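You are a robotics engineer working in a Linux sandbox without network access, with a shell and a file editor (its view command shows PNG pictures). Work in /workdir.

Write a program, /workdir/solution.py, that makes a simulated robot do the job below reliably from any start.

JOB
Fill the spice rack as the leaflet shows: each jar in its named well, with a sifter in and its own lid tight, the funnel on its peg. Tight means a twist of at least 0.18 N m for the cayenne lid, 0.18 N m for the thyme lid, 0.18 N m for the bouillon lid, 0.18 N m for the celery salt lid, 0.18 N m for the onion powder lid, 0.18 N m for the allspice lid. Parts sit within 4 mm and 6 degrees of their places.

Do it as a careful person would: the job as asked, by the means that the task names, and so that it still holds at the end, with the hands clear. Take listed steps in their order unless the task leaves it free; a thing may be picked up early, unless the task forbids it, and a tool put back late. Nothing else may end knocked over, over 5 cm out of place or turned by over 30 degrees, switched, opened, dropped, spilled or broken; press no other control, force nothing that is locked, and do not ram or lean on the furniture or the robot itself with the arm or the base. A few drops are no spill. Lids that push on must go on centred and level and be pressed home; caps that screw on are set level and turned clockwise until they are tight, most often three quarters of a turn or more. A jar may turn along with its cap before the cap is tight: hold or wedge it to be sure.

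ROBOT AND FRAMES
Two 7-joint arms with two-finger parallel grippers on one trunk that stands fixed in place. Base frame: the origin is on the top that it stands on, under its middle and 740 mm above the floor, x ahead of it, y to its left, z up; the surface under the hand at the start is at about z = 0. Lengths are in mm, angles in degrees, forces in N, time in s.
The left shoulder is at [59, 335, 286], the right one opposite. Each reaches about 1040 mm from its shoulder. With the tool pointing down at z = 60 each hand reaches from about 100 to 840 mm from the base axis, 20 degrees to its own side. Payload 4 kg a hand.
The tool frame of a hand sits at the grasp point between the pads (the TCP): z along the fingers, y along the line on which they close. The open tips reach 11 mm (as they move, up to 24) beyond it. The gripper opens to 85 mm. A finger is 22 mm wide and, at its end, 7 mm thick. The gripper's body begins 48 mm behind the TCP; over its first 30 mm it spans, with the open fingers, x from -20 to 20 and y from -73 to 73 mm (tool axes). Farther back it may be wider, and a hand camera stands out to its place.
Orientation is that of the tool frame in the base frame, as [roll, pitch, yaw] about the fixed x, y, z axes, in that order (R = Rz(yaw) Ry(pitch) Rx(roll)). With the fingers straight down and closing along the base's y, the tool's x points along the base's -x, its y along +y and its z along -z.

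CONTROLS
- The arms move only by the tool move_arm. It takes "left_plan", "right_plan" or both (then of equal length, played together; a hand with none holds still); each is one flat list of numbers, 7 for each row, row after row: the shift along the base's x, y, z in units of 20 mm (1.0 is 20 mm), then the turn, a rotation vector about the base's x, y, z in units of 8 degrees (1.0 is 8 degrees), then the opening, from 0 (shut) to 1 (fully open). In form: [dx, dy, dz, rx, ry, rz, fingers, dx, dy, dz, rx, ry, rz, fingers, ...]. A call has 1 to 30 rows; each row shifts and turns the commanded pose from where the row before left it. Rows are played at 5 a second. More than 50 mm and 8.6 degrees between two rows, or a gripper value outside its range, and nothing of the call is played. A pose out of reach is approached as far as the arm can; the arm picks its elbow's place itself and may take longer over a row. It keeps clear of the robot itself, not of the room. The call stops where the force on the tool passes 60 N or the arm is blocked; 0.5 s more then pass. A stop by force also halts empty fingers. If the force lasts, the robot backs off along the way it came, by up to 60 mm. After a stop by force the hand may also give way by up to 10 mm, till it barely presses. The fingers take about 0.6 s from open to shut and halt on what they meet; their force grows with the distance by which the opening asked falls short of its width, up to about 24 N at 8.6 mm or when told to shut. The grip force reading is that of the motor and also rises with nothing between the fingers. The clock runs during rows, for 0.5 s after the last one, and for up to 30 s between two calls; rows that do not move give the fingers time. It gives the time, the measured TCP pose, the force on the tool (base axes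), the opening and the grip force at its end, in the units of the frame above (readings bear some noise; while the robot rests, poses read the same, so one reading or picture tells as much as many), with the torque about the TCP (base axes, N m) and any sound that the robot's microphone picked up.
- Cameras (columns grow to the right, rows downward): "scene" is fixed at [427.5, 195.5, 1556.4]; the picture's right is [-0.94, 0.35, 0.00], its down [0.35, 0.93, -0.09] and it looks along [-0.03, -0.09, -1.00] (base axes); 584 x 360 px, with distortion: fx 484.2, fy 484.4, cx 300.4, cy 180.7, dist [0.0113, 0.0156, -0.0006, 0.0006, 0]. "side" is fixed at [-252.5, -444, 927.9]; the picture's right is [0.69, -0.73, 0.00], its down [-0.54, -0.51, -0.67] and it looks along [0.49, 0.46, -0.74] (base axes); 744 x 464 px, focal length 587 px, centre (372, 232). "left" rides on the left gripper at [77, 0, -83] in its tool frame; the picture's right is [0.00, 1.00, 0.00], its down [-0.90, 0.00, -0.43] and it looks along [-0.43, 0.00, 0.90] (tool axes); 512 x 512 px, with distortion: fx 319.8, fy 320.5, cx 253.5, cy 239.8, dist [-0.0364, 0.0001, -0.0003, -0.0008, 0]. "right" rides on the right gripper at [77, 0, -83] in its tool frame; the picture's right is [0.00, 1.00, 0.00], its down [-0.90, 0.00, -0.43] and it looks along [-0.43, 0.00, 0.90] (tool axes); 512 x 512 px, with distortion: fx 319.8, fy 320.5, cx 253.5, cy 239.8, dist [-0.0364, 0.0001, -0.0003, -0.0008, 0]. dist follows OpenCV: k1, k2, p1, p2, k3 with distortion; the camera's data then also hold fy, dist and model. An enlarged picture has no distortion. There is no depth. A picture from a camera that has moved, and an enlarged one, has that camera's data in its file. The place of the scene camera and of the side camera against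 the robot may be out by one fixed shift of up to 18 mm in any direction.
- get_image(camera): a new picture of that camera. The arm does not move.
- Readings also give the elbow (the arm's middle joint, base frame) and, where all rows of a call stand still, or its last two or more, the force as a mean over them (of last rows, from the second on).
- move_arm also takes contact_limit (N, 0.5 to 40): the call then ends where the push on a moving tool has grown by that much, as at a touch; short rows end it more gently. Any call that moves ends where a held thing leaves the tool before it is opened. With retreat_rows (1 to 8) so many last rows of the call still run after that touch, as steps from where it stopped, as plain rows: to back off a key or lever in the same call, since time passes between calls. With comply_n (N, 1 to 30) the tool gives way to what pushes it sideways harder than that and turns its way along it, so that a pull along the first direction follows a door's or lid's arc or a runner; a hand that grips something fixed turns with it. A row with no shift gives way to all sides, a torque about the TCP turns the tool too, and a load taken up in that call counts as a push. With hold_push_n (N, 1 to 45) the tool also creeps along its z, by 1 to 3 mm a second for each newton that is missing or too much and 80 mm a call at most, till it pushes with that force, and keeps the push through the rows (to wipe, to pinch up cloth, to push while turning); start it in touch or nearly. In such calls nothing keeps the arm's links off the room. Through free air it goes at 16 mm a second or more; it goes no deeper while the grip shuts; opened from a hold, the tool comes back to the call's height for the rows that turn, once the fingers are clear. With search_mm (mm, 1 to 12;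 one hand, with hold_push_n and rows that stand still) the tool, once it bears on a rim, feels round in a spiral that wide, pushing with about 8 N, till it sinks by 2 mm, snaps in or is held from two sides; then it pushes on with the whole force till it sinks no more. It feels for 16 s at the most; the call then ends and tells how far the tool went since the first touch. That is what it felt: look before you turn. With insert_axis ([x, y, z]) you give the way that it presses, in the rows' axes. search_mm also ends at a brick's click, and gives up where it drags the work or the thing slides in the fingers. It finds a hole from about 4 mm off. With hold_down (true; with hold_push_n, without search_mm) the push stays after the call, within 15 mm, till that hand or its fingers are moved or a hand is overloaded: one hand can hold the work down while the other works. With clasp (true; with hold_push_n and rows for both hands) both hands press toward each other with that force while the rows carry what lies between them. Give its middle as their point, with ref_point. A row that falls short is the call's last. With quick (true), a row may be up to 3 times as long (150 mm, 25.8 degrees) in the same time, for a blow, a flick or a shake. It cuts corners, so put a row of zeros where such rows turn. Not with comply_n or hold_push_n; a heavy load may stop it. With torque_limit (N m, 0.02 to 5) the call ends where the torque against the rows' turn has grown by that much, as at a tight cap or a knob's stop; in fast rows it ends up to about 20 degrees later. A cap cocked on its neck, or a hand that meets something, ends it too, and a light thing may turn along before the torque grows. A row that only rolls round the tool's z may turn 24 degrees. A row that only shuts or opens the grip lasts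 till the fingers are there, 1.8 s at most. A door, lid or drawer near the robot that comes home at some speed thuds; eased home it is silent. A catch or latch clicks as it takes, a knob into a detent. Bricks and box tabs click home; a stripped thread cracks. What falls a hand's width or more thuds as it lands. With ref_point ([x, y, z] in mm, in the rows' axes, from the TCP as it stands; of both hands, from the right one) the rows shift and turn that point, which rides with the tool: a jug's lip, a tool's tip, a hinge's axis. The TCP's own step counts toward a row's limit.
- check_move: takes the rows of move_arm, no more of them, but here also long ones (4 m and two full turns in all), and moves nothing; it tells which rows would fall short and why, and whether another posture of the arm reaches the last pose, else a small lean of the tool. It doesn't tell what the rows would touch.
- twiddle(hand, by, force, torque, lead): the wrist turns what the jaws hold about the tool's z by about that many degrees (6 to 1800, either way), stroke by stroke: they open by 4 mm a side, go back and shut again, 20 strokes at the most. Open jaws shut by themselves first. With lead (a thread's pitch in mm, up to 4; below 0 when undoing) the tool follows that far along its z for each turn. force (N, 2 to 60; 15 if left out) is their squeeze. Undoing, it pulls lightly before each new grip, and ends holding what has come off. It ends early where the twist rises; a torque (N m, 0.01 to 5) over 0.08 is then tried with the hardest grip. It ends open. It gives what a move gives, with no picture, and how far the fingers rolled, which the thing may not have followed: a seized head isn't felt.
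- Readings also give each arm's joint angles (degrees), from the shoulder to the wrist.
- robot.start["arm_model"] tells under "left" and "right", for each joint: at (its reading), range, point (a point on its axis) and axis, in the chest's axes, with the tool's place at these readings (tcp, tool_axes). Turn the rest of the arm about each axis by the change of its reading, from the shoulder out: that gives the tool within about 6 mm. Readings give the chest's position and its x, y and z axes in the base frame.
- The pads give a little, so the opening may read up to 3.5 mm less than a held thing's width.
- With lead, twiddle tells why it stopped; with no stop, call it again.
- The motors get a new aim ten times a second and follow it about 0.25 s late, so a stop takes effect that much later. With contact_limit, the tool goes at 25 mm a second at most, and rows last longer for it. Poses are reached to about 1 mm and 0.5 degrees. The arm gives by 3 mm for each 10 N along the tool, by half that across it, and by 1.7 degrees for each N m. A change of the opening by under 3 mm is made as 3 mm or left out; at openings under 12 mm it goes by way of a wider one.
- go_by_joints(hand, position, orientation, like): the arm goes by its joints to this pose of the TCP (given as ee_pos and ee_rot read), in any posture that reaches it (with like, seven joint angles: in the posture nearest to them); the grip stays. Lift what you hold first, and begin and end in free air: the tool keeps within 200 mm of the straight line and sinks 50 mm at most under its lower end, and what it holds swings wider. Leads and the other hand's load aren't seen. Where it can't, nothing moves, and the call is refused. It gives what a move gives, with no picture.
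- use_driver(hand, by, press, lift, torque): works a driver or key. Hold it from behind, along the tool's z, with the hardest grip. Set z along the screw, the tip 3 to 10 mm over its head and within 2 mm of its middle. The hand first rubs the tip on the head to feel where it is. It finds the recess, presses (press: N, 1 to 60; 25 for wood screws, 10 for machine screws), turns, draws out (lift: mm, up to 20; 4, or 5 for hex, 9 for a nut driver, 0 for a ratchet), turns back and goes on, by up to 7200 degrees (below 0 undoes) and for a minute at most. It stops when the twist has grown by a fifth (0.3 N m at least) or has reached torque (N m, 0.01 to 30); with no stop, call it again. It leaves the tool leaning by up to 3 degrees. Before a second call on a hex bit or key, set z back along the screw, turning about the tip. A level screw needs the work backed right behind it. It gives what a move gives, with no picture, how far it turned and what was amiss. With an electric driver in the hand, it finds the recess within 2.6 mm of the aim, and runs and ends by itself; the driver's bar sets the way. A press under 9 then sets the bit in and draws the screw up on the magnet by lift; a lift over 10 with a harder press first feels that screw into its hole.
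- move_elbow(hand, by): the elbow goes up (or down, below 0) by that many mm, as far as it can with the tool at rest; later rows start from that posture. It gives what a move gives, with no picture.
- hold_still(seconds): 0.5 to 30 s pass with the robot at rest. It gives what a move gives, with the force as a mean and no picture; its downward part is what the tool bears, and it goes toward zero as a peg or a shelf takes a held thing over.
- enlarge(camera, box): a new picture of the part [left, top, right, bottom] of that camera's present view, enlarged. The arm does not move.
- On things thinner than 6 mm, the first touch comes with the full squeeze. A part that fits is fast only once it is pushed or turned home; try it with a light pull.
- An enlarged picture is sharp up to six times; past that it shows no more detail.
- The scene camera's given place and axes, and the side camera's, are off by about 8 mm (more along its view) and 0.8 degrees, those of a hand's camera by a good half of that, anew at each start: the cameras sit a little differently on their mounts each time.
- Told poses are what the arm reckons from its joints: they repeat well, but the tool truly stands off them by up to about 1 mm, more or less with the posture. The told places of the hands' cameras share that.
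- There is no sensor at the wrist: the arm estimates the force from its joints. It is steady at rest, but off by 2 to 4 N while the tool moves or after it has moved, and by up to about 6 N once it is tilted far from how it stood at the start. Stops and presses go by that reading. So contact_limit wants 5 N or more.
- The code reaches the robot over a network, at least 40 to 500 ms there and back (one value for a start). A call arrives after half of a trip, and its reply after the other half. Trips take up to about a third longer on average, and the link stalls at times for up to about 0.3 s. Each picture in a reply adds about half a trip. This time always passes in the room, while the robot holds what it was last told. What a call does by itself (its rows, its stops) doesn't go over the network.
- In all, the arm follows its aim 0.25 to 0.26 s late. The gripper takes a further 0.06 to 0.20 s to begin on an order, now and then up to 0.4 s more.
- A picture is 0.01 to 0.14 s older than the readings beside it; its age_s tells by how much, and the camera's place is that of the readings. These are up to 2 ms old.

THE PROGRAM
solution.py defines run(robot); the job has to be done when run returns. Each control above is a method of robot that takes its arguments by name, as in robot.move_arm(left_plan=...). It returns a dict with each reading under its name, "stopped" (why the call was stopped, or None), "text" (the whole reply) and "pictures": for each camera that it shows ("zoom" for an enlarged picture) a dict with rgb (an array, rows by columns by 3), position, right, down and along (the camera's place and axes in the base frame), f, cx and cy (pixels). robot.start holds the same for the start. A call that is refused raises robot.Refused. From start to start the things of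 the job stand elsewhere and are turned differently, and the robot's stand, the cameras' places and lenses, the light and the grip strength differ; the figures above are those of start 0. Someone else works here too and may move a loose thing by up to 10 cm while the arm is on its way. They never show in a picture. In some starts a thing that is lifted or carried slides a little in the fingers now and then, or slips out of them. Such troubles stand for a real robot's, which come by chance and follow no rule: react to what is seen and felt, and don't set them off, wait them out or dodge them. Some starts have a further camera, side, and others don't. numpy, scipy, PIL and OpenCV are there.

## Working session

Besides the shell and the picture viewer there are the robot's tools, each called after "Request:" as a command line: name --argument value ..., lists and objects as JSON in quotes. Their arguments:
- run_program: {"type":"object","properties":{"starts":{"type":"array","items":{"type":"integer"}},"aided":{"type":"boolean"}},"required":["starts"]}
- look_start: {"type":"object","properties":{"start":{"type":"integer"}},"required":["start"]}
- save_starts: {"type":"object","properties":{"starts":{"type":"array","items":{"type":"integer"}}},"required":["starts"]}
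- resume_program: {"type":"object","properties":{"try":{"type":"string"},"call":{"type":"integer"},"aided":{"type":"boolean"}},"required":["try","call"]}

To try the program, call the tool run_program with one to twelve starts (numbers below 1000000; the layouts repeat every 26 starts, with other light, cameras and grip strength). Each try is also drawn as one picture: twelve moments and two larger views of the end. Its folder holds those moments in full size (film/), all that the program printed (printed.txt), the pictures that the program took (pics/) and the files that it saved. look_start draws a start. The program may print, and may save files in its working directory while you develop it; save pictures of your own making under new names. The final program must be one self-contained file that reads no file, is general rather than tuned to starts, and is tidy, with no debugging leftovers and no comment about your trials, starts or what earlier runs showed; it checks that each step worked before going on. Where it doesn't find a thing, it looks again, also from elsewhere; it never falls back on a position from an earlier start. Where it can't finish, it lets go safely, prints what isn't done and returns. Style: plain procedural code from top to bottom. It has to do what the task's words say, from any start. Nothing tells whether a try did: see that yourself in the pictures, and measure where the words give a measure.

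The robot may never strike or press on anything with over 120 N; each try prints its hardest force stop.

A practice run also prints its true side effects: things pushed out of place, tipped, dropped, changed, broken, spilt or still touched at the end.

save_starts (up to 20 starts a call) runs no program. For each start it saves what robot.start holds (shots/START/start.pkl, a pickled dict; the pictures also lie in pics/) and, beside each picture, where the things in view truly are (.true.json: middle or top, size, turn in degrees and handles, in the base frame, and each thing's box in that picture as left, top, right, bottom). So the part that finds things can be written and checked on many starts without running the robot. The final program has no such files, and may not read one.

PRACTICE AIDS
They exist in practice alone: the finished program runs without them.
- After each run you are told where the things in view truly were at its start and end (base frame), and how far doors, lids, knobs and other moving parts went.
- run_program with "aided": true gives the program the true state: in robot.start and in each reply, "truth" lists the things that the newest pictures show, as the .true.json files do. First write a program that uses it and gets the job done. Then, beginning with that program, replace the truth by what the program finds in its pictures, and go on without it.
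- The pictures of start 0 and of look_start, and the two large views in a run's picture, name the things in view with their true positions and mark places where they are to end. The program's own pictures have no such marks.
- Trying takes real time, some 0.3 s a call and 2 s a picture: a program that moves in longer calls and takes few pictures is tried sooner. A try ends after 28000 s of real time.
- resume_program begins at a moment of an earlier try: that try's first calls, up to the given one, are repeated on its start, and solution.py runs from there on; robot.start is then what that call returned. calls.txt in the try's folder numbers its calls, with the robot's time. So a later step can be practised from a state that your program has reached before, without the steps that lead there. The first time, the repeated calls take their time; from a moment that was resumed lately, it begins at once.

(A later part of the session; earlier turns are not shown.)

```bash
cd /workdir; ls; wc -l src/*
```

```text
dev
pics
runs
shots
solution.py
src
start0
v
   97 src/1_model.py
  414 src/2_vision.py
  511 total
```

```bash
cd /workdir; cat src/1_model.py; cat src/2_vision.py
```

```text
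"""Fill the spice rack: jars into their wells, sifters in, lids tight, funnel on its peg.

Lengths are in mm and angles in degrees. A place on the table is (x, y, yaw), a tool pose is
(position, rotation matrix). Everything is found with the two hand cameras.
"""
import itertools

import cv2
import numpy as np
from scipy.optimize import least_squares
from scipy.spatial.transform import Rotation

# ---------------------------------------------------------------------------------------------
# The parts and the robot
# ---------------------------------------------------------------------------------------------

# In the leaflet's order: colour of label and lid, colour of the spice, and the well's middle and
# rim height in the rack's frame (x toward the peg, y toward the high row).
SPICES = {
    "bouillon": ("yellow", "yellow", (38, 48, 62)),
    "thyme": ("green", "olive", (-32, 48, 62)),
    "cayenne": ("red", "red", (-102, 48, 62)),
    "allspice": ("orange", "brown", (38, -30, 30)),
    "onion powder": ("purple", "pale", (-32, -30, 30)),
    "celery salt": ("blue", "pale", (-102, -30, 30)),
}
WELL_HALF, WELL_DEPTH = 22.7, 22
PEG = (108, -30, 8)
JAR_HALF, JAR_SHOULDER, JAR_HEIGHT, SPICE_LEVEL = 22, 68, 82, 74
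LABEL_HALF, LABEL_FOOT, LABEL_TOP = 18.7, 21, 61
SIFTER_RADIUS, SIFTER_HEIGHT = 18.5, 15
LID_RADIUS, LID_HEIGHT = 22.3, 21
FUNNEL_RADIUS, FUNNEL_HEIGHT, SPOUT_RADIUS, SPOUT_BORE = 26.3, 50, 5, 3.7

# Colours as (hue range, saturation range) in the plane of log(R/G) and log(G/B), once the
# table's wood has been balanced to WOOD.
WOOD = np.array([191.5, 160.5, 112.0])
COLOURS = {
    "red": ((-15, 28), (0.45, 9)),
    "orange": ((28, 60), (0.72, 9)),
    "yellow": ((64, 100), (0.6, 9)),
    "green": ((112, 175), (0.25, 9)),
    "blue": ((-170, -100), (0.25, 9)),
    "purple": ((-90, -20), (0.25, 9)),
    "olive": ((76, 125), (0.24, 0.7)),
    "brown": ((18, 49), (0.22, 0.7)),
    "pale": ((45, 125), (0.06, 0.23)),
    "white": ((-181, 181), (0, 0.15)),
}

HANDS = ("left", "right")
FULL_OPENING = 85


def spin(yaw):
    c, s = np.cos(np.radians(yaw)), np.sin(np.radians(yaw))
    return np.array([[c, -s, 0], [s, c, 0], [0, 0, 1]])


def turn(vector):
    return Rotation.from_rotvec(vector, degrees=True).as_matrix()


def wrap(angle, period=360):
    return (angle + period / 2) % period - period / 2


def placed(points, place):
    """Points of a thing's own frame in the base frame."""
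    return np.asarray(points, float) @ spin(place[2]).T + [place[0], place[1], 0]


def grid(*axes):
    return np.stack(np.meshgrid(*axes, indexing="ij"), -1).reshape(-1, len(axes)).astype(float)


def tip_reach(opening):
    """How far the finger tips stand beyond the TCP; they swing forward as they close."""
    return np.sqrt(57.5 ** 2 - (opening / 2 - 5.7) ** 2) - 33


def gripper_boxes(opening):
    """The gripper as boxes (x range, y range, z range) in the tool frame."""
    pad, tip = opening / 2, tip_reach(opening)
    finger = [((-11, 11), (pad, pad + 7), (tip - 8, tip)),
              ((-11, 11), (pad, pad + 14), (tip - 40, tip - 8)),
              ((-15, 15), (pad + 2, pad + 31), (tip - 57, tip - 40)),
              ((-15, 15), (pad + 10, max(pad + 33, 58)), (-55, tip - 57)),
              ((-15, 15), (40, max(pad + 33, 68)), (-85, -55))]
    mirrored = [(x, (-y[1], -y[0]), z) for x, y, z in finger]
    body = [((-20, 20), (-42, 42), (-100, -48)),
            ((-55, -30), (-20, 20), (-120, -82)),
            ((62, 100), (-15, 15), (-116, -83)),
            ((35, 80), (-47, 47), (-168, -137))]
    return finger + mirrored + body


# ---------------------------------------------------------------------------------------------
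# Pictures
# ---------------------------------------------------------------------------------------------

def wood_colour(pictures):
    """The commonest warm colour in these pictures, which is the table's."""
    rgb = np.vstack([p["rgb"][:280:3, ::3].reshape(-1, 3) for p in pictures]).astype(float)
    rgb = rgb[(rgb.max(1) < 250) & (rgb.min(1) > 25)]
    ratios = np.log(rgb[:, :2] / rgb[:, 1:])
    steps = np.array([0.01, 0.015])
    edges = [np.arange(0.03, 0.4, steps[0]), np.arange(0.15, 0.7, steps[1])]
    counts = cv2.GaussianBlur(np.histogramdd(ratios, edges)[0], (0, 0), 1.5)
    i, j = np.unravel_index(counts.argmax(), counts.shape)
    peak = np.array([edges[0][i], edges[1][j]]) + steps / 2
    near = (abs(ratios - peak) < 3.2 * steps).all(1)
    return np.median(rgb[near], 0) if near.any() else WOOD


def mounted(view, mount):
    """The view with its camera moved by mount: a shift and a turn in the camera's own axes."""
    place, axes = view["told"]
    return dict(view, place=place + axes @ mount[:3], axes=axes @ turn(mount[3:]))


def project(view, points):
    q = (np.asarray(points, float) - view["place"]) @ view["axes"]
    depth = np.maximum(q[..., 2], 0.01)
    x, y = q[..., 0] / depth, q[..., 1] / depth
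    k1, k2, p1, p2, k3 = view["dist"]
    r = np.minimum(x * x + y * y, 3)
    gain = 1 + r * (k1 + r * (k2 + r * k3))
    xy = np.clip(x * y, -3, 3)
    u = x * gain + 2 * p1 * xy + p2 * (r + 2 * np.minimum(x * x, 3))
    v = y * gain + 2 * p2 * xy + p1 * (r + 2 * np.minimum(y * y, 3))
    return np.clip(np.stack([u, v], -1) * view["focal"] + view["centre"], -9000, 9000)


def sample(image, pixels):
    """Interpolated values of an image at an array of pixel positions; 0 outside."""
    flat = pixels.reshape(-1, 2).astype(np.float32)
    rows = np.pad(flat, ((0, -len(flat) % 512), (0, 0))).reshape(-1, 512, 2)
    values = cv2.remap(image, rows, None, cv2.INTER_LINEAR)
    return values.reshape(-1, *image.shape[2:])[:len(flat)].reshape(pixels.shape[:-1] + image.shape[2:])


def in_sight(view, points):
    return sample(view["open"], project(view, points)) > 0.9


def make_view(picture, wood, mount, tool, opening):
    """A hand camera's picture with its geometry, its colour maps and what the fingers leave open."""
    rgb = cv2.GaussianBlur(picture["rgb"].astype(np.float32), (0, 0), 0.7)
    rgb *= (WOOD / wood).astype(np.float32)
    axes = Rotation.from_matrix(np.array([picture[k] for k in ("right", "down", "along")]).T)
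    view = mounted({"rgb": rgb, "told": (np.array(picture["position"], float), axes.as_matrix()),
                    "focal": np.array([picture["f"], picture.get("fy", picture["f"])]),
                    "centre": np.array([picture["cx"], picture["cy"]]),
                    "dist": picture.get("dist", np.zeros(5))}, mount)
    log = np.log(rgb + 12)
    a, b = log[..., 0] - log[..., 1] - 0.02, log[..., 1] - log[..., 2] - 0.07
    hue, saturation = np.degrees(np.arctan2(b, a)), np.hypot(a, b)
    for colour, (hues, saturations) in COLOURS.items():
        view[colour] = ((hue > hues[0]) & (hue <= hues[1]) & (saturation >= saturations[0])
                        & (saturation < saturations[1])).astype(np.float32)
    view["white"] *= rgb[..., 1] > 70
    hidden = np.zeros(rgb.shape[:2], np.uint8)
    for box in gripper_boxes(opening)[:11]:
        corners = project(view, grid(*box) @ tool[1].T + tool[0])
        cv2.fillConvexPoly(hidden, cv2.convexHull(corners.astype(np.int32)), 1)
    hidden[[0, -1]] = hidden[:, [0, -1]] = 1
    view["open"] = 1 - cv2.dilate(hidden, np.ones((9, 9), np.uint8)).astype(np.float32)
    return view


def table_cells(view, z, step):
    """A level grid at height z under the view, with each cell's pixel."""
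    half = min(1.5 * (view["place"][2] - z), 650)
    middle = view["place"][:2] + np.clip(0.8 * view["axes"][:2, 2] * view["place"][2], -300, 300)
    span = np.arange(-half, half, step)
    cells = grid(middle[0] + span, middle[1] + span, [z]).reshape(len(span), len(span), 3)
    return cells, project(view, cells)


def peaks(score, least, spacing):
    """Indices of the local maxima of a map, best first."""
    smooth = cv2.GaussianBlur(score, (0, 0), 1.0)
    top = cv2.dilate(smooth, np.ones((2 * spacing + 1,) * 2, np.uint8))
    found = []
    for cell in sorted(np.argwhere((smooth >= top) & (score > least)), key=lambda c: -smooth[tuple(c)]):
        if all(abs(cell - other).max() > spacing for other in found):
            found.append(cell)
    return [tuple(cell) for cell in found]


def ring_kernel(inner, outer, step):
    span = np.arange(-int(outer / step), int(outer / step) + 1) * step
    radius = np.hypot(span[:, None], span)
    kernel = ((radius >= inner) & (radius <= outer)).astype(np.float32)
    return kernel / kernel.sum()


def disc_seeds(view, colour, cells, pixels, radius, step):
    """Middles of level discs of that colour and radius."""
    patch = sample(view[colour] * view["open"], pixels)
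    inside = cv2.filter2D(patch, -1, ring_kernel(0, radius, step))
    outside = cv2.filter2D(patch, -1, ring_kernel(radius + 12, radius + 22, step))
    score = np.where(inside > 0.4, inside - 0.7 * outside, 0).astype(np.float32)
    return [cells[cell][:2] for cell in peaks(score, 0.33, int(18 / step))[:14]]


# ---------------------------------------------------------------------------------------------
# Fitting outlines to edges. An outline is an array with a row for each point on it: the point,
# its tangent, a point inside the shape, and the colour change that marks the inside (zeros: any).
# ---------------------------------------------------------------------------------------------

BRIGHTER = np.array([0.2, 0.2, 0.6])
DARKER = np.array([-0.33, -0.33, -0.33])
ANY = np.zeros(3)


def richer(colour):
    hue = np.radians(np.mean(COLOURS[colour][0]))
    return np.array([np.cos(hue), np.sin(hue) - np.cos(hue), -np.sin(hue)])


def outline(points, tangents, inside, cue):
    return np.stack(np.broadcast_arrays(points, tangents, np.asarray(inside, float), cue), 1)


def segment(start, end, inside, cue, count):
    start, end = np.array(start, float), np.array(end, float)
    points = start + np.linspace(0.12, 0.88, count)[:, None] * (end - start)
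    return outline(points, (end - start) / np.linalg.norm(end - start), inside, cue)


def rectangle(middle, half_x, half_y, cue, counts):
    corners = [np.add(middle, (x * half_x, y * half_y, 0)) for x, y in ((-1, -1), (1, -1), (1, 1), (-1, 1))]
    return np.vstack([segment(corners[i], corners[(i + 1) % 4], middle, cue, counts[i % 2]) for i in range(4)])


def arc(radius, z, cue, middle=0, half=180, count=36):
    angles = np.radians(middle + half * (2 * (np.arange(count) + 0.5) / count - 1))
    out = np.stack([np.cos(angles), np.sin(angles), 0 * angles], 1)
    return outline(radius * out + [0, 0, z], np.cross([0, 0, 1], out), (0, 0, z), cue)


def posed(points, pose):
    """Points of a thing's frame at the pose (x, y, z, roll, pitch, yaw)."""
    return points @ (spin(pose[5]) @ turn([pose[3], pose[4], 0])).T + pose[:3]


def standing(place, z=0):
    return np.array([place[0], place[1], z, 0, 0, place[2]], float)


def find_edges(view, shape, pose, reach):
    """For each outline point the nearest strong edge within reach pixels: pixel, normal, strength."""
    pixels, ahead, inside = (project(view, posed(p, pose))
                             for p in (shape[:, 0], shape[:, 0] + shape[:, 1], shape[:, 2]))
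    normals = (ahead - pixels)[:, ::-1] * [1, -1]
    normals /= np.linalg.norm(normals, axis=1, keepdims=True) + 1e-9
    normals *= np.where(((pixels - inside) * normals).sum(1) < 0, -1, 1)[:, None]
    steps = np.arange(-np.ceil(reach) - 1.5, np.ceil(reach) + 1.6, 0.5)
    profile = sample(view["rgb"], pixels[:, None] + steps[:, None] * normals[:, None])
    change = (profile[:, :-4] - profile[:, 4:]) / (profile.mean(1, keepdims=True) + 12)
    cue = shape[:, 3]
    response = np.where(cue.any(1)[:, None], (change * cue[:, None]).sum(2), np.linalg.norm(change, axis=2) / 1.7)
    steps = steps[2:-2]
    before, here, after = response[:, :-2], response[:, 1:-1], response[:, 2:]
    crest = np.where((here >= before) & (here > after), here, 0)
    best = (crest * np.exp(-0.5 * (steps[1:-1] / reach) ** 2)).argmax(1)
    rows = np.arange(len(best))
    before, here, after = before[rows, best], here[rows, best], after[rows, best]
    offset = steps[best + 1] + 0.25 * np.clip((before - after) / np.minimum(before - 2 * here + after, -1e-6), -2, 2)
    return pixels + offset[:, None] * normals, normals, crest[rows, best] * (sample(view["open"], pixels) > 0.9)


def edge_misses(view, shape, pose, edges):
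    return ((project(view, posed(shape[:, 0], pose)) - edges[0]) * edges[1]).sum(1)


def fit_outline(view, shape, pose, doubt, reach, weakest=0.05):
    """Move a thing's pose until its outline lies on the picture's edges.

    doubt says how far off each of the six figures may be (0: fixed), reach how far in mm to look
    for edges at first. Gives the pose and the share of the visible outline that found its edge.
    """
    pose, doubt = np.array(pose, float), np.array(doubt, float)
    free, guess = doubt > 0, pose.copy()
    pixels_per_mm = view["focal"][0] / np.linalg.norm(posed(shape[:, 0].mean(0), pose) - view["place"])
    reach = max(reach * pixels_per_mm, 2.0)
    for width in (reach, max(reach * 0.6, 2.0), max(reach * 0.3, 1.5), 1.5):
        edges = find_edges(view, shape, pose, width)
        good = edges[2] > weakest
        if good.sum() < 8:
            return pose, 0.0
        weights = np.sqrt(np.minimum(edges[2] / (4 * weakest), 1)) * good
        for _ in range(4):
            misses = edge_misses(view, shape, pose, edges)
            slopes = np.array([edge_misses(view, shape, pose + 0.05 * step, edges) - misses
                               for step in np.eye(6)[free]]).T / 0.05
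            trust = weights ** 2 / (1 + (misses / (0.4 * width)) ** 2) / width ** 2
            normal = slopes.T @ (slopes * trust[:, None]) + np.diag(doubt[free] ** -2)
            pull = slopes.T @ (trust * misses) + (pose - guess)[free] / doubt[free] ** 2
            pose[free] -= np.linalg.solve(normal, pull)
    on_edge = good & (abs(edge_misses(view, shape, pose, edges)) < max(1.0, 0.6 * pixels_per_mm))
    seen = in_sight(view, posed(shape[:, 0], pose)).sum()
    return pose, on_edge.sum() / max(seen, 0.4 * len(shape))


def share(view, colour, points):
    """The share of the visible points that have this colour."""
    pixels = project(view, points)
    seen = sample(view["open"], pixels)
    return (sample(view[colour], pixels) * seen).sum(-1) / np.maximum(seen.sum(-1), 0.3 * seen.shape[-1])


def camera_from(view, pose):
    """The camera's position in a thing's own frame."""
    return (view["place"] - pose[:3]) @ spin(pose[5]) @ turn([pose[3], pose[4], 0])


def bearing(vector):
    return np.degrees(np.arctan2(vector[1], vector[0]))


# ---------------------------------------------------------------------------------------------
# Finding the things
# ---------------------------------------------------------------------------------------------

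def label_middle(spice):
    return np.add(SPICES[spice][2], (0, -35.1, 0))


def rack_outline(empty_wells=tuple(SPICES)):
    parts = [rectangle(label_middle(s), 30.8, 6.9, richer(SPICES[s][0]), (8, 3)) for s in SPICES]
    parts += [rectangle(SPICES[s][2], WELL_HALF, WELL_HALF, DARKER, (4, 4)) for s in empty_wells]
    return np.vstack(parts)


def label_points(spice):
    return label_middle(spice) + grid(np.linspace(-28, 28, 8), [-4, 4], [0])


def find_rack(view):
    """The rack's place from its row of coloured labels, with a score from 0 to 1."""
    best = (0.0, None)
    yaws = np.arange(0, 360, 3.0)
    spins = np.array([spin(yaw) for yaw in yaws])
    for spice in ("thyme", "cayenne", "onion powder", "celery salt"):
        middle = label_middle(spice)
        cells, pixels = table_cells(view, middle[2], 3)
        patch = cv2.morphologyEx(sample(view[SPICES[spice][0]], pixels), cv2.MORPH_CLOSE, np.ones((3, 3)))
        _, _, stats, centres = cv2.connectedComponentsWithStats((patch > 0.4).astype(np.uint8))
        for area, (column, row) in zip(stats[1:, 4], centres[1:]):
            if 35 < area < 190:
                seed = cells[int(round(row)), int(round(column))]
                origins = seed - spins @ middle
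                shares = [sample(view[SPICES[s][0]], project(view, origins[:, None] + label_points(s) @ spins.transpose(0, 2, 1))).mean(1)
                          for s in SPICES]
                scores = np.minimum(shares, 0.7).mean(0) / 0.7
                i = scores.argmax()
                if scores[i] > best[0]:
                    best = (scores[i], np.array([*origins[i, :2], yaws[i]]))
    return best


def find_leaflet(views, rack):
    """The middle of the leaflet's foot, with its y pointing to the wall, and a score from 0 to 1."""
    step, best = 5, (0.0, None)
    span = np.arange(-600, 601, step)
    along, across = np.meshgrid(np.arange(-260, 261, step), np.arange(-30, 31, step), indexing="ij")
    parts = [(across >= 10) & (abs(along) < 195), (across <= -10) & (abs(along) < 195),
             (abs(across) <= 10) & (along > 220), (abs(across) <= 10) & (along < -220)]
    for yaw in rack[2] + np.r_[-40:41:2, 140:221:2]:
        cells = placed(grid(span, span[90:], [0]), (*rack[:2], yaw)).reshape(len(span), -1, 3)[:, 40:115]
        pixels = [project(view, cells) for view in views]
        seen = sum(sample(view["open"], p) for view, p in zip(views, pixels))
        white = sum(sample(view["white"] * view["open"], p) for view, p in zip(views, pixels)) / np.maximum(seen, 0.01)
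        other = np.minimum(seen, 1) * (1 - white)
        paper, front, end, other_end = (cv2.filter2D(image, -1, (part / part.sum()).astype(np.float32))
                                        for image, part in zip((white, other, other, other), parts))
        score = (paper * front * (1 + end + other_end) / 3)[70:-70]
        cell = np.unravel_index(score.argmax(), score.shape)
        if score[cell] > best[0]:
            best = (score[cell], np.array([*cells[70:-70][cell][:2], yaw]))
    return best


def lid_outline(camera, colour):
    near = bearing(camera)
    if np.hypot(*camera[:2]) < 1.2 * LID_RADIUS:
        return arc(LID_RADIUS - 0.4, LID_HEIGHT - 0.6, richer(colour))
    half = np.degrees(np.arccos(LID_RADIUS / np.hypot(*camera[:2])))
    return np.vstack([arc(LID_RADIUS - 0.4, LID_HEIGHT - 0.6, richer(colour), near + 180, 180 - half, 26),
                      arc(LID_RADIUS, 0.3, richer(colour), near, half, 20)])


def sifter_outline(camera):
    near = bearing(camera)
    return np.vstack([arc(SIFTER_RADIUS, SIFTER_HEIGHT, BRIGHTER, near + 180, 115, 30),
                      arc(SIFTER_RADIUS, SIFTER_HEIGHT, BRIGHTER, near, 65, 10)])


def funnel_outline():
    return np.vstack([arc(FUNNEL_RADIUS, 1, ANY), arc(SPOUT_BORE, FUNNEL_HEIGHT, DARKER, count=12)])


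def faces_toward(camera):
    """Yaws of the jar's faces whose outside the camera sees, each with how squarely."""
    views = [(yaw, (camera - [0, 0, 41]) @ spin(yaw) - [JAR_HALF, 0, 0]) for yaw in (0, 90, 180, 270)]
    return [(yaw, ray[0] / np.linalg.norm(ray)) for yaw, ray in views]


def jar_outline(camera):
    """The labels' edges: all of those that face the camera, and the tops of the others through the glass."""
    parts = []
    for yaw, facing in faces_toward(camera):
        low, high = (np.array([[JAR_HALF, y, z] for y in (-LABEL_HALF, LABEL_HALF)]) @ spin(yaw).T
                     for z in (LABEL_FOOT, LABEL_TOP))
        middle = (low + high).mean(0) / 2
        parts.append(segment(*high, middle, ANY, 12 if facing > 0.1 else 8))
        if facing > 0.1:
            parts += [segment(*low, middle, ANY, 8)] + [segment(low[i], high[i], middle, ANY, 7) for i in (0, 1)]
    return np.vstack(parts)


def jar_label_points(camera):
    face = grid([JAR_HALF], np.linspace(-15, 15, 5), [25, 29, 36, 53, 57])
    return np.vstack([face[:0]] + [face @ spin(yaw).T for yaw, facing in faces_toward(camera) if facing > 0.13])


def disc_points(radius, z):
    return np.vstack([arc(r * radius, z, ANY, count=n)[:, 0] for r, n in ((0.9, 16), (0.65, 10), (0.3, 4))])


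def measure_lid(view, spice, pose, doubt=(8, 8, 0, 0, 0, 0), reach=6):
    colour = SPICES[spice][0]
    pose, fit = fit_outline(view, lid_outline(camera_from(view, pose), colour), pose, doubt, reach, 0.08)
    rim = arc(0.85 * LID_RADIUS, LID_HEIGHT, ANY)[:, 0]
    return pose, fit * min(share(view, colour, posed(rim, pose)) / 0.75, 1)


def measure_sifter(view, pose, doubt=(8, 8, 0, 0, 0, 0), reach=5):
    pose, fit = fit_outline(view, sifter_outline(camera_from(view, pose)), pose, doubt, reach)
    rim = arc(0.8 * SIFTER_RADIUS, SIFTER_HEIGHT, ANY)[:, 0]
    return pose, fit * min(share(view, "white", posed(rim, pose)) / 0.75, 1)


def measure_funnel(view, pose, doubt=(6, 6, 0, 0, 0, 0), reach=3):
    return fit_outline(view, funnel_outline(), pose, doubt, reach, 0.035)


def measure_jar(view, spice, pose, doubt=(5, 5, 0, 0, 0, 8), reach=2):
    label, filling, _ = SPICES[spice]
    pose, fit = fit_outline(view, jar_outline(camera_from(view, pose)), pose, doubt, reach, 0.08)
    top = share(view, filling, posed(disc_points(14, SPICE_LEVEL), pose))
    sides = jar_label_points(camera_from(view, pose))
    side = share(view, label, posed(sides, pose)) if len(sides) else 0.35
    return pose, fit * min(top / 0.7, 1) * min(side / 0.55, 1)


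def jar_guess(view, spice, seed):
    """The place near seed where a jar's edges and label colour agree best with the picture."""
    shifts = grid(np.arange(-8, 8.1, 2), np.arange(-8, 8.1, 2), [0])[:, None]
    best = (-1, None)
    for yaw in np.arange(0, 90, 6):
        pose = standing((*seed, yaw))
        camera = camera_from(view, pose)
        shape, sides = jar_outline(camera), jar_label_points(camera)
        points = posed(shape[:, 0], pose)
        normals = (project(view, posed(shape[:, 0] + shape[:, 1], pose)) - project(view, points))[:, ::-1] * [1, -1]
        normals *= 1.2 / (np.linalg.norm(normals, axis=1, keepdims=True) + 1e-9)
        pixels = project(view, points + shifts)
        one, other = sample(view["rgb"], pixels + normals), sample(view["rgb"], pixels - normals)
        score = np.minimum(np.linalg.norm((one - other) / (one + other + 24), axis=2), 0.35).mean(1) / 0.35
        if len(sides):
            score += 0.5 * share(view, SPICES[spice][0], posed(sides, pose) + shifts)
        else:
            score += 0.3
        if score.max() > best[0]:
            best = (score.max(), standing((*(seed + shifts[score.argmax(), 0, :2]), yaw)))
    return best[1]


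def funnel_seeds(view, cells, pixels, step):
    """Dark dots of the size of the spout's bore with brighter surroundings on all sides."""
    patch = np.log(sample(view["rgb"][..., 2].copy(), pixels) + 12)
    dot = cv2.morphologyEx(patch, cv2.MORPH_CLOSE, (ring_kernel(0, 6.5, step) > 0).astype(np.uint8)) - patch
    dot = cv2.filter2D(dot * (sample(view["open"], pixels) > 0.9), -1, ring_kernel(0, 2.5, step))
    plain = 1 - sample(np.maximum.reduce([view[c] for c in COLOURS if c not in ("pale", "white")]), pixels)
    alone = cv2.filter2D(dot, -1, ring_kernel(7, 20, step))
    score = (dot - 3 * alone) * (cv2.filter2D(plain, -1, ring_kernel(6, 16, step)) > 0.6)
    return [cells[cell][:2] for cell in peaks(score.astype(np.float32), 0.12, int(10 / step))[:10]]


def find_things(view):
    """All loose things that the view shows, as (score, kind, spice, place), best first."""
    step, found = 2.0, []
    level = table_cells(view, SPICE_LEVEL, step)
    for spice, (_, filling, _) in SPICES.items():
        for seed in disc_seeds(view, filling, *level, 17, step):
            found.append(("jar", spice, *measure_jar(view, spice, jar_guess(view, spice, seed))))
    level = table_cells(view, LID_HEIGHT - 5, step)
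    for spice, (colour, _, _) in SPICES.items():
        for seed in disc_seeds(view, colour, *level, LID_RADIUS, step):
            found.append(("lid", spice, *measure_lid(view, spice, standing((*seed, 0)))))
    for seed in disc_seeds(view, "white", *level, SIFTER_RADIUS, step):
        found.append(("sifter", None, *measure_sifter(view, standing((*seed, 0)))))
    for seed in funnel_seeds(view, *table_cells(view, FUNNEL_HEIGHT, step), step):
        found.append(("funnel", None, *measure_funnel(view, standing((*seed, 0)))))
    return sorted(((score, kind, spice, pose[[0, 1, 5]]) for kind, spice, pose, score in found), key=lambda f: -f[0])
```

```bash
cd /workdir; cat dev/lib.py; cat dev/explore1.py; cat dev/truth.py; cat dev/eval_shots.py; ls runs runs/*; cat dev/ba.py
```

```text
import sys,glob,json,pickle,types
def build(parts=None):
    return ''.join(open(f).read() for f in sorted(glob.glob('/workdir/src/[0-9]_*.py')) if parts is None or int(f.split('/')[-1][0]) in parts)
def module(parts=None):
    open('/tmp/sol_mod.py','w').write(build(parts)); sys.path.insert(0,'/tmp'); sys.dont_write_bytecode=True
    import sol_mod; return sol_mod
import numpy as np, cv2
CAM_R=np.array([[0,1,0],[-.9035,0,-.4286],[-.4286,0,.9035]]).T
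def tool_of(pic):
    A=np.array([pic['right'],pic['down'],pic['along']]).T; R=A@CAM_R.T
    return np.array(pic['position'])-R@[77,0,-83],R
def load(path):
    d=json.load(open(path[:-4]+'.json')); d['rgb']=cv2.imread(path)[:,:,::-1].copy(); return d
def draw(S,view,items,scale=1):
    im=np.clip(view['rgb'],0,255).astype(np.uint8)[:,:,::-1].copy()
    im=cv2.resize(im,None,fx=scale,fy=scale,interpolation=cv2.INTER_CUBIC)
    for score,kind,spice,pose in items:
        pose=S.standing(pose) if len(pose)==3 else pose; c=S.camera_from(view,pose)
        sh={'jar':lambda:S.jar_outline(c),'lid':lambda:S.lid_outline(c,'red'),'sifter':lambda:S.sifter_outline(c),'funnel':S.funnel_outline,'rack':S.rack_outline}[kind]()
        uv=(S.project(view,S.posed(sh[:,0],pose))+.5)*scale-.5
        for p in uv: cv2.circle(im,tuple(int(round(x*8)) for x in p),int(4*scale**.5),(255,255,0),-1,cv2.LINE_AA,3)
        cv2.putText(im,f'{kind[0]}{(spice or "")[:3]}{score:.2f}',tuple(int(x) for x in uv.min(0)),0,.4,(255,0,0),1)
    return im
import numpy as np, cv2, pickle
from scipy.spatial.transform import Rotation as Rot
S={}
def wrap(a): return (a+180)%360-180
BASE={'left':np.array([60,330.]),'right':np.array([60,-330.])}
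def upd(r):
    S.update({k:v for k,v in r.items() if k not in('pictures','truth')}); return r
def pose(h): return np.array(S[h+'_ee_pos']), Rot.from_euler('xyz',S[h+'_ee_rot'],degrees=True).as_matrix()
def down(a):
    c,s=np.cos(np.radians(a)),np.sin(np.radians(a)); return np.array([[c,s,0],[s,-c,0],[0,0,-1.]])
def radial(h,p): d=p[:2]-BASE[h]; return np.degrees(np.arctan2(d[1],d[0]))
def go(robot,h,p,a,grip=1,tilt=0):
    p=np.array(p,float); p0,R0=pose(h)
    a0=np.degrees(np.arctan2(R0[0,1],-R0[1,1]))
    sg=-1 if h=='left' else 1
    rel0=sg*S[h+'_joint angles'][6]; rel0=rel0+wrap(a0-radial(h,p0)-rel0)
    da=wrap(a-radial(h,p))-rel0+wrap(radial(h,p)-radial(h,p0))
    T1=Rot.from_euler('y',tilt,degrees=True); T0=Rot.from_matrix(down(a0).T@R0)
    n=int(max(np.linalg.norm(p-p0)/40,abs(da)/7.5+np.degrees((T1*T0.inv()).magnitude())/7.5,1))+1
    rows=[];Rp=R0
    for i in range(1,n+1):
        R=down(a0+da*i/n)@(T0*Rot.from_rotvec((T0.inv()*T1).as_rotvec()*i/n)).as_matrix()
        rows.append([*((p-p0)/n/20),*(Rot.from_matrix(R@Rp.T).as_rotvec(degrees=True)/8),grip]); Rp=R
    for k in range(0,n,30):
        r=upd(robot.move_arm(**{h+'_plan':[float(x) for row in rows[k:k+30] for x in row]}))
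    print(h,'go',p,a,'->',S[h+'_ee_pos'],S[h+'_ee_rot'],'rel',round(wrap(a-radial(h,p))),S[h+'_joint angles'],S[h+'_ft_force'],S[h+'_moment'],r['stopped'],S['t'],[ (k,v) for k,v in r.items() if 'allow' in k])
def look(robot,h,target,dist,a,tilt=0,zoom=None):
    R=down(a)@Rot.from_euler('y',tilt,degrees=True).as_matrix()
    ray=R@np.array([-0.25,0,0.968])
    cam=np.array(target,float)-ray*dist
    go(robot,h,cam-R@np.array([77,0,-83.]),a,1,tilt)
    robot.get_image(camera=h)
    if zoom: robot.enlarge(camera=h,box=zoom)
def run(robot):
    upd(robot.start)
    rack=[369,-55,40]
    for a,d,t in [(-100,330,0),(-45,330,0),(-135,300,10),(-170,280,0),(-170,280,-25),(-90,280,0),(45,380,0),(90,300,0)]:
        look(robot,'left',rack,d,a,t)
    Z=[156,80,356,280]
    look(robot,'left',[208,83,25],230,20,0,Z)
    look(robot,'left',[170,184,50],230,10,0,Z)
    look(robot,'left',[170,184,50],230,10,-30,Z)
    look(robot,'left',[457,142,50],230,116,0,Z)
    look(robot,'left',[457,142,50],230,116,-30,Z)
    look(robot,'left',[430,232,50],230,42,0,Z)
    look(robot,'left',[340,407,50],230,-83,0,Z)
    look(robot,'left',[456,353,10],230,-83,-30,Z)
    go(robot,'left',[350,450,350],-90)
    for a,d,t in [(100,330,0),(45,330,0),(135,300,10),(170,280,0),(170,280,-25),(90,280,0),(-45,380,0),(-90,300,0)]:
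        look(robot,'right',rack,d,a,t)
    look(robot,'right',[174,-223,10],230,30,0,Z)
    look(robot,'right',[174,-223,10],230,30,-30,Z)
    robot.get_image(camera='side')
import json,glob,pickle,numpy as np
def truth(s):
    out=[]
    for f in sorted(glob.glob(f'/workdir/shots/{s}/pics/*.true.json')):
        for t in json.load(open(f))['things']:
            if not any(t['name']==o['name'] and t['centre']==o['centre'] for o in out): out.append(t)
    return out
def start(s): return pickle.load(open(f'/workdir/shots/{s}/start.pkl','rb'))
from lib import *
from truth import *
import time
S=module([1,2])
rows=[];t0=time.time()
for s in range(int(sys.argv[1]),int(sys.argv[2])):
    st=start(s);T=truth(s)
    for h in S.HANDS:
        pic=st['pictures'][h];v=S.make_view(pic,S.wood_colour([pic]),np.zeros(6),tool_of(pic),85)
        F=S.find_things(v);used=set()
        rk=[t for t in T if 'rack' in t['name']][0];rp=(*rk['centre'][:2],rk['yaw'])
        for t in T:
            if 'rack' in t['name']: continue
            kind=t['name'].split()[-1];sp=' '.join(t['name'].split()[:-1]) if kind in('jar','lid') else None
            P=S.placed(S.grid([-20,20],[-20,20],[0,t['size'][2]]),(*t['centre'][:2],t['yaw']))
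            m=[i for i,f in enumerate(F) if f[1]==kind and f[2]==sp and np.hypot(*(f[3][:2]-t['centre'][:2]))<15]
            used|=set(m)
            if S.in_sight(v,P).all():
                f=F[m[0]] if m else None
                rows.append(('T',kind,sp,f[0] if f else 0,s,h,t['centre'],S.wrap(f[3][2]-t['yaw'],90) if f else 0))
        for i,f in enumerate(F):
            q=(np.append(f[3][:2],0)-[*rp[:2],0])@S.spin(rp[2])
            if i in used or (abs(q[0])<150 and abs(q[1])<90): continue
            if f[1]=='lid' and f[2] not in('cayenne','thyme'): rows.append(('U',f[1],f[2],f[0],s,h,f[3].round(),0))
            else: rows.append(('F',f[1],f[2],f[0],s,h,f[3].round(),0))
print('time/pic',(time.time()-t0)/2/(int(sys.argv[2])-int(sys.argv[1])))
np.set_printoptions(precision=2,suppress=True,linewidth=160)
for kind in ('jar','lid','sifter','funnel'):
    T=sorted([r for r in rows if r[0]=='T' and r[1]==kind],key=lambda r:r[3]);F=sorted([r for r in rows if r[0]=='F' and r[1]==kind],key=lambda r:-r[3])
    print(kind,len(T),'true pct',np.percentile([r[3] for r in T],[2,10,25,50]),'yaw err',np.percentile([abs(r[7]) for r in T],[50,90,98]) if kind=='jar' else '')
    for r in T[:6]: print('   low',r[2],round(r[3],2),*r[4:7])
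    for r in F[:6]: print('   false',r[2],round(r[3],2),*r[4:7])
print('other lids',np.histogram([r[3] for r in rows if r[0]=='U'],np.arange(0,1.11,.1))[0])
runs:
003_start25
004_start25
007_start20
008_start25

runs/003_start25:
calls.txt
film
film.png
pics
printed.txt
solution.py

runs/004_start25:
calls.txt
film
film.png
pics
printed.txt
solution.py

runs/007_start20:
calls.txt
film
film.png
pics
printed.txt
solution.py

runs/008_start25:
calls.txt
film
film.png
pics
printed.txt
solution.py
from cam import *
import glob
from scipy.optimize import least_squares
from scipy.ndimage import map_coordinates
names=[2,5,7,10,12,15,17,20,55,58,60,63,65,68,71,73]
pics=[load(glob.glob(f'../runs/004_start25/pics/{n:03d}_*.png')[0]) for n in names]
hand=[0]*8+[1]*8
for p in pics: p['img']=cv2.GaussianBlur(np.log(p['rgb'].astype(np.float32)+20),(0,0),0.7)
def box(cx,cy,z,hx,hy,n,m):
    P=[];N=[]
    for s in (-1,1):
        for t in np.linspace(-.8,.8,n): P.append([cx+t*hx,cy+s*hy,z]);N.append([0,s,0])
        for t in np.linspace(-.7,.7,m): P.append([cx+s*hx,cy+t*hy,z]);N.append([s,0,0])
    return P,N
keys=dict(zb=62,zf=32,ylb=12.5,ylf=-66,lhx=31,lhy=7,ywb=46,ywf=-32,wh=22.7,pitch=70,lx=-30)
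def model(k):
    P=[];N=[];K=[]
    for i in (-1,0,1):
        for (y,z) in ((k['ylb'],k['zb']),(k['ylf'],k['zf'])):
            a,b=box(k['lx']+i*k['pitch'],y,z,k['lhx'],k['lhy'],8,3);P+=a;N+=b;K+=[0]*len(a)
        for (y,z) in ((k['ywb'],k['zb']),(k['ywf'],k['zf'])):
            a,b=box(-30+i*k['pitch'],y,z,k['wh'],k['wh'],5,5);P+=a;N+=b;K+=[1]*len(a)
    return np.array(P,float),np.array(N,float),np.array(K)
free=['zf','ylb','ylf','lhx','lhy','ywb','wh','lx','zb']
def unpack(x):
    k=dict(keys);k.update(zip(free,x[15:]));return x[:3],[x[3:9],x[9:15]],k
x=np.array([369,-55,-84]+[0]*12+[keys[f] for f in free],float)
def search(pic,uv,n,rng,kind):
    t=np.arange(-rng-1,rng+1.01,.5)
    g=(uv[:,None]+t[None,:,None]*n[:,None]).astype(np.float32)
    v=cv2.remap(pic['img'],g[...,0],g[...,1],cv2.INTER_CUBIC)
    d=v[:,2:]-v[:,:-2]; t=t[1:-1]
    ch=np.linalg.norm(d-d.mean(-1,keepdims=True),axis=-1)
    s=np.where(kind[:,None]==0,ch,np.maximum(d.mean(-1),0))
    i=np.clip(s.argmax(1),1,len(t)-2);r=np.arange(len(i))
    a,b,c=s[r,i-1],s[r,i],s[r,i+1]
    off=t[i]+.5*np.clip(.5*(a-c)/np.minimum(a-2*b+c,-1e-9),-1,1)
    return off,b
for it,rng in enumerate([6,5,4,3,2,2,2]):
    pose,m,k=unpack(x);P,N,K=model(k);obs=[]
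    for pic,h in zip(pics,hand):
        uv=project(pic,place(P,pose),m[h]);n=project(pic,place(P+N,pose),m[h])-uv;n/=np.linalg.norm(n,axis=1,keepdims=True)
        off,s=search(pic,uv,n,rng,K)
        ok=(s>0.04)&(uv>8).all(1)&(uv[:,0]<504)&(uv[:,1]<290)
        obs.append((uv+off[:,None]*n,n,ok))
    def res(x,split=False):
        pose,m,k=unpack(x);W=place(model(k)[0],pose)
        r=[(((project(pic,W,m[h])-o[0])*o[1]).sum(1))[o[2]] for pic,h,o in zip(pics,hand,obs)]
        return r if split else np.concatenate(r+[(x[15:]-np.array([keys[f] for f in free]))*(10 if it<3 else 0.01)])
    x=least_squares(res,x,loss='cauchy',f_scale=max(.5,rng/4)).x
pose,m,k=unpack(x);np.set_printoptions(precision=2,suppress=True)
print(pose,m,{a:round(float(b),2) for a,b in k.items()});print([round(float(np.median(abs(r))),2) for r in res(x,True)])
W=model(k)[0]
for pic,h,o in zip(pics,hand,obs):
    f=lambda q:(((project(pic,place(W,q[:3])+[0,0,q[3]],m[h])-o[0])*o[1]).sum(1))[o[2]]
    s=least_squares(f,[*pose,0],loss='cauchy',f_scale=.5);print(h,s.x-[*pose,0],np.median(abs(s.fun)).round(2))
np.save('m25.npy',np.array(m))
```

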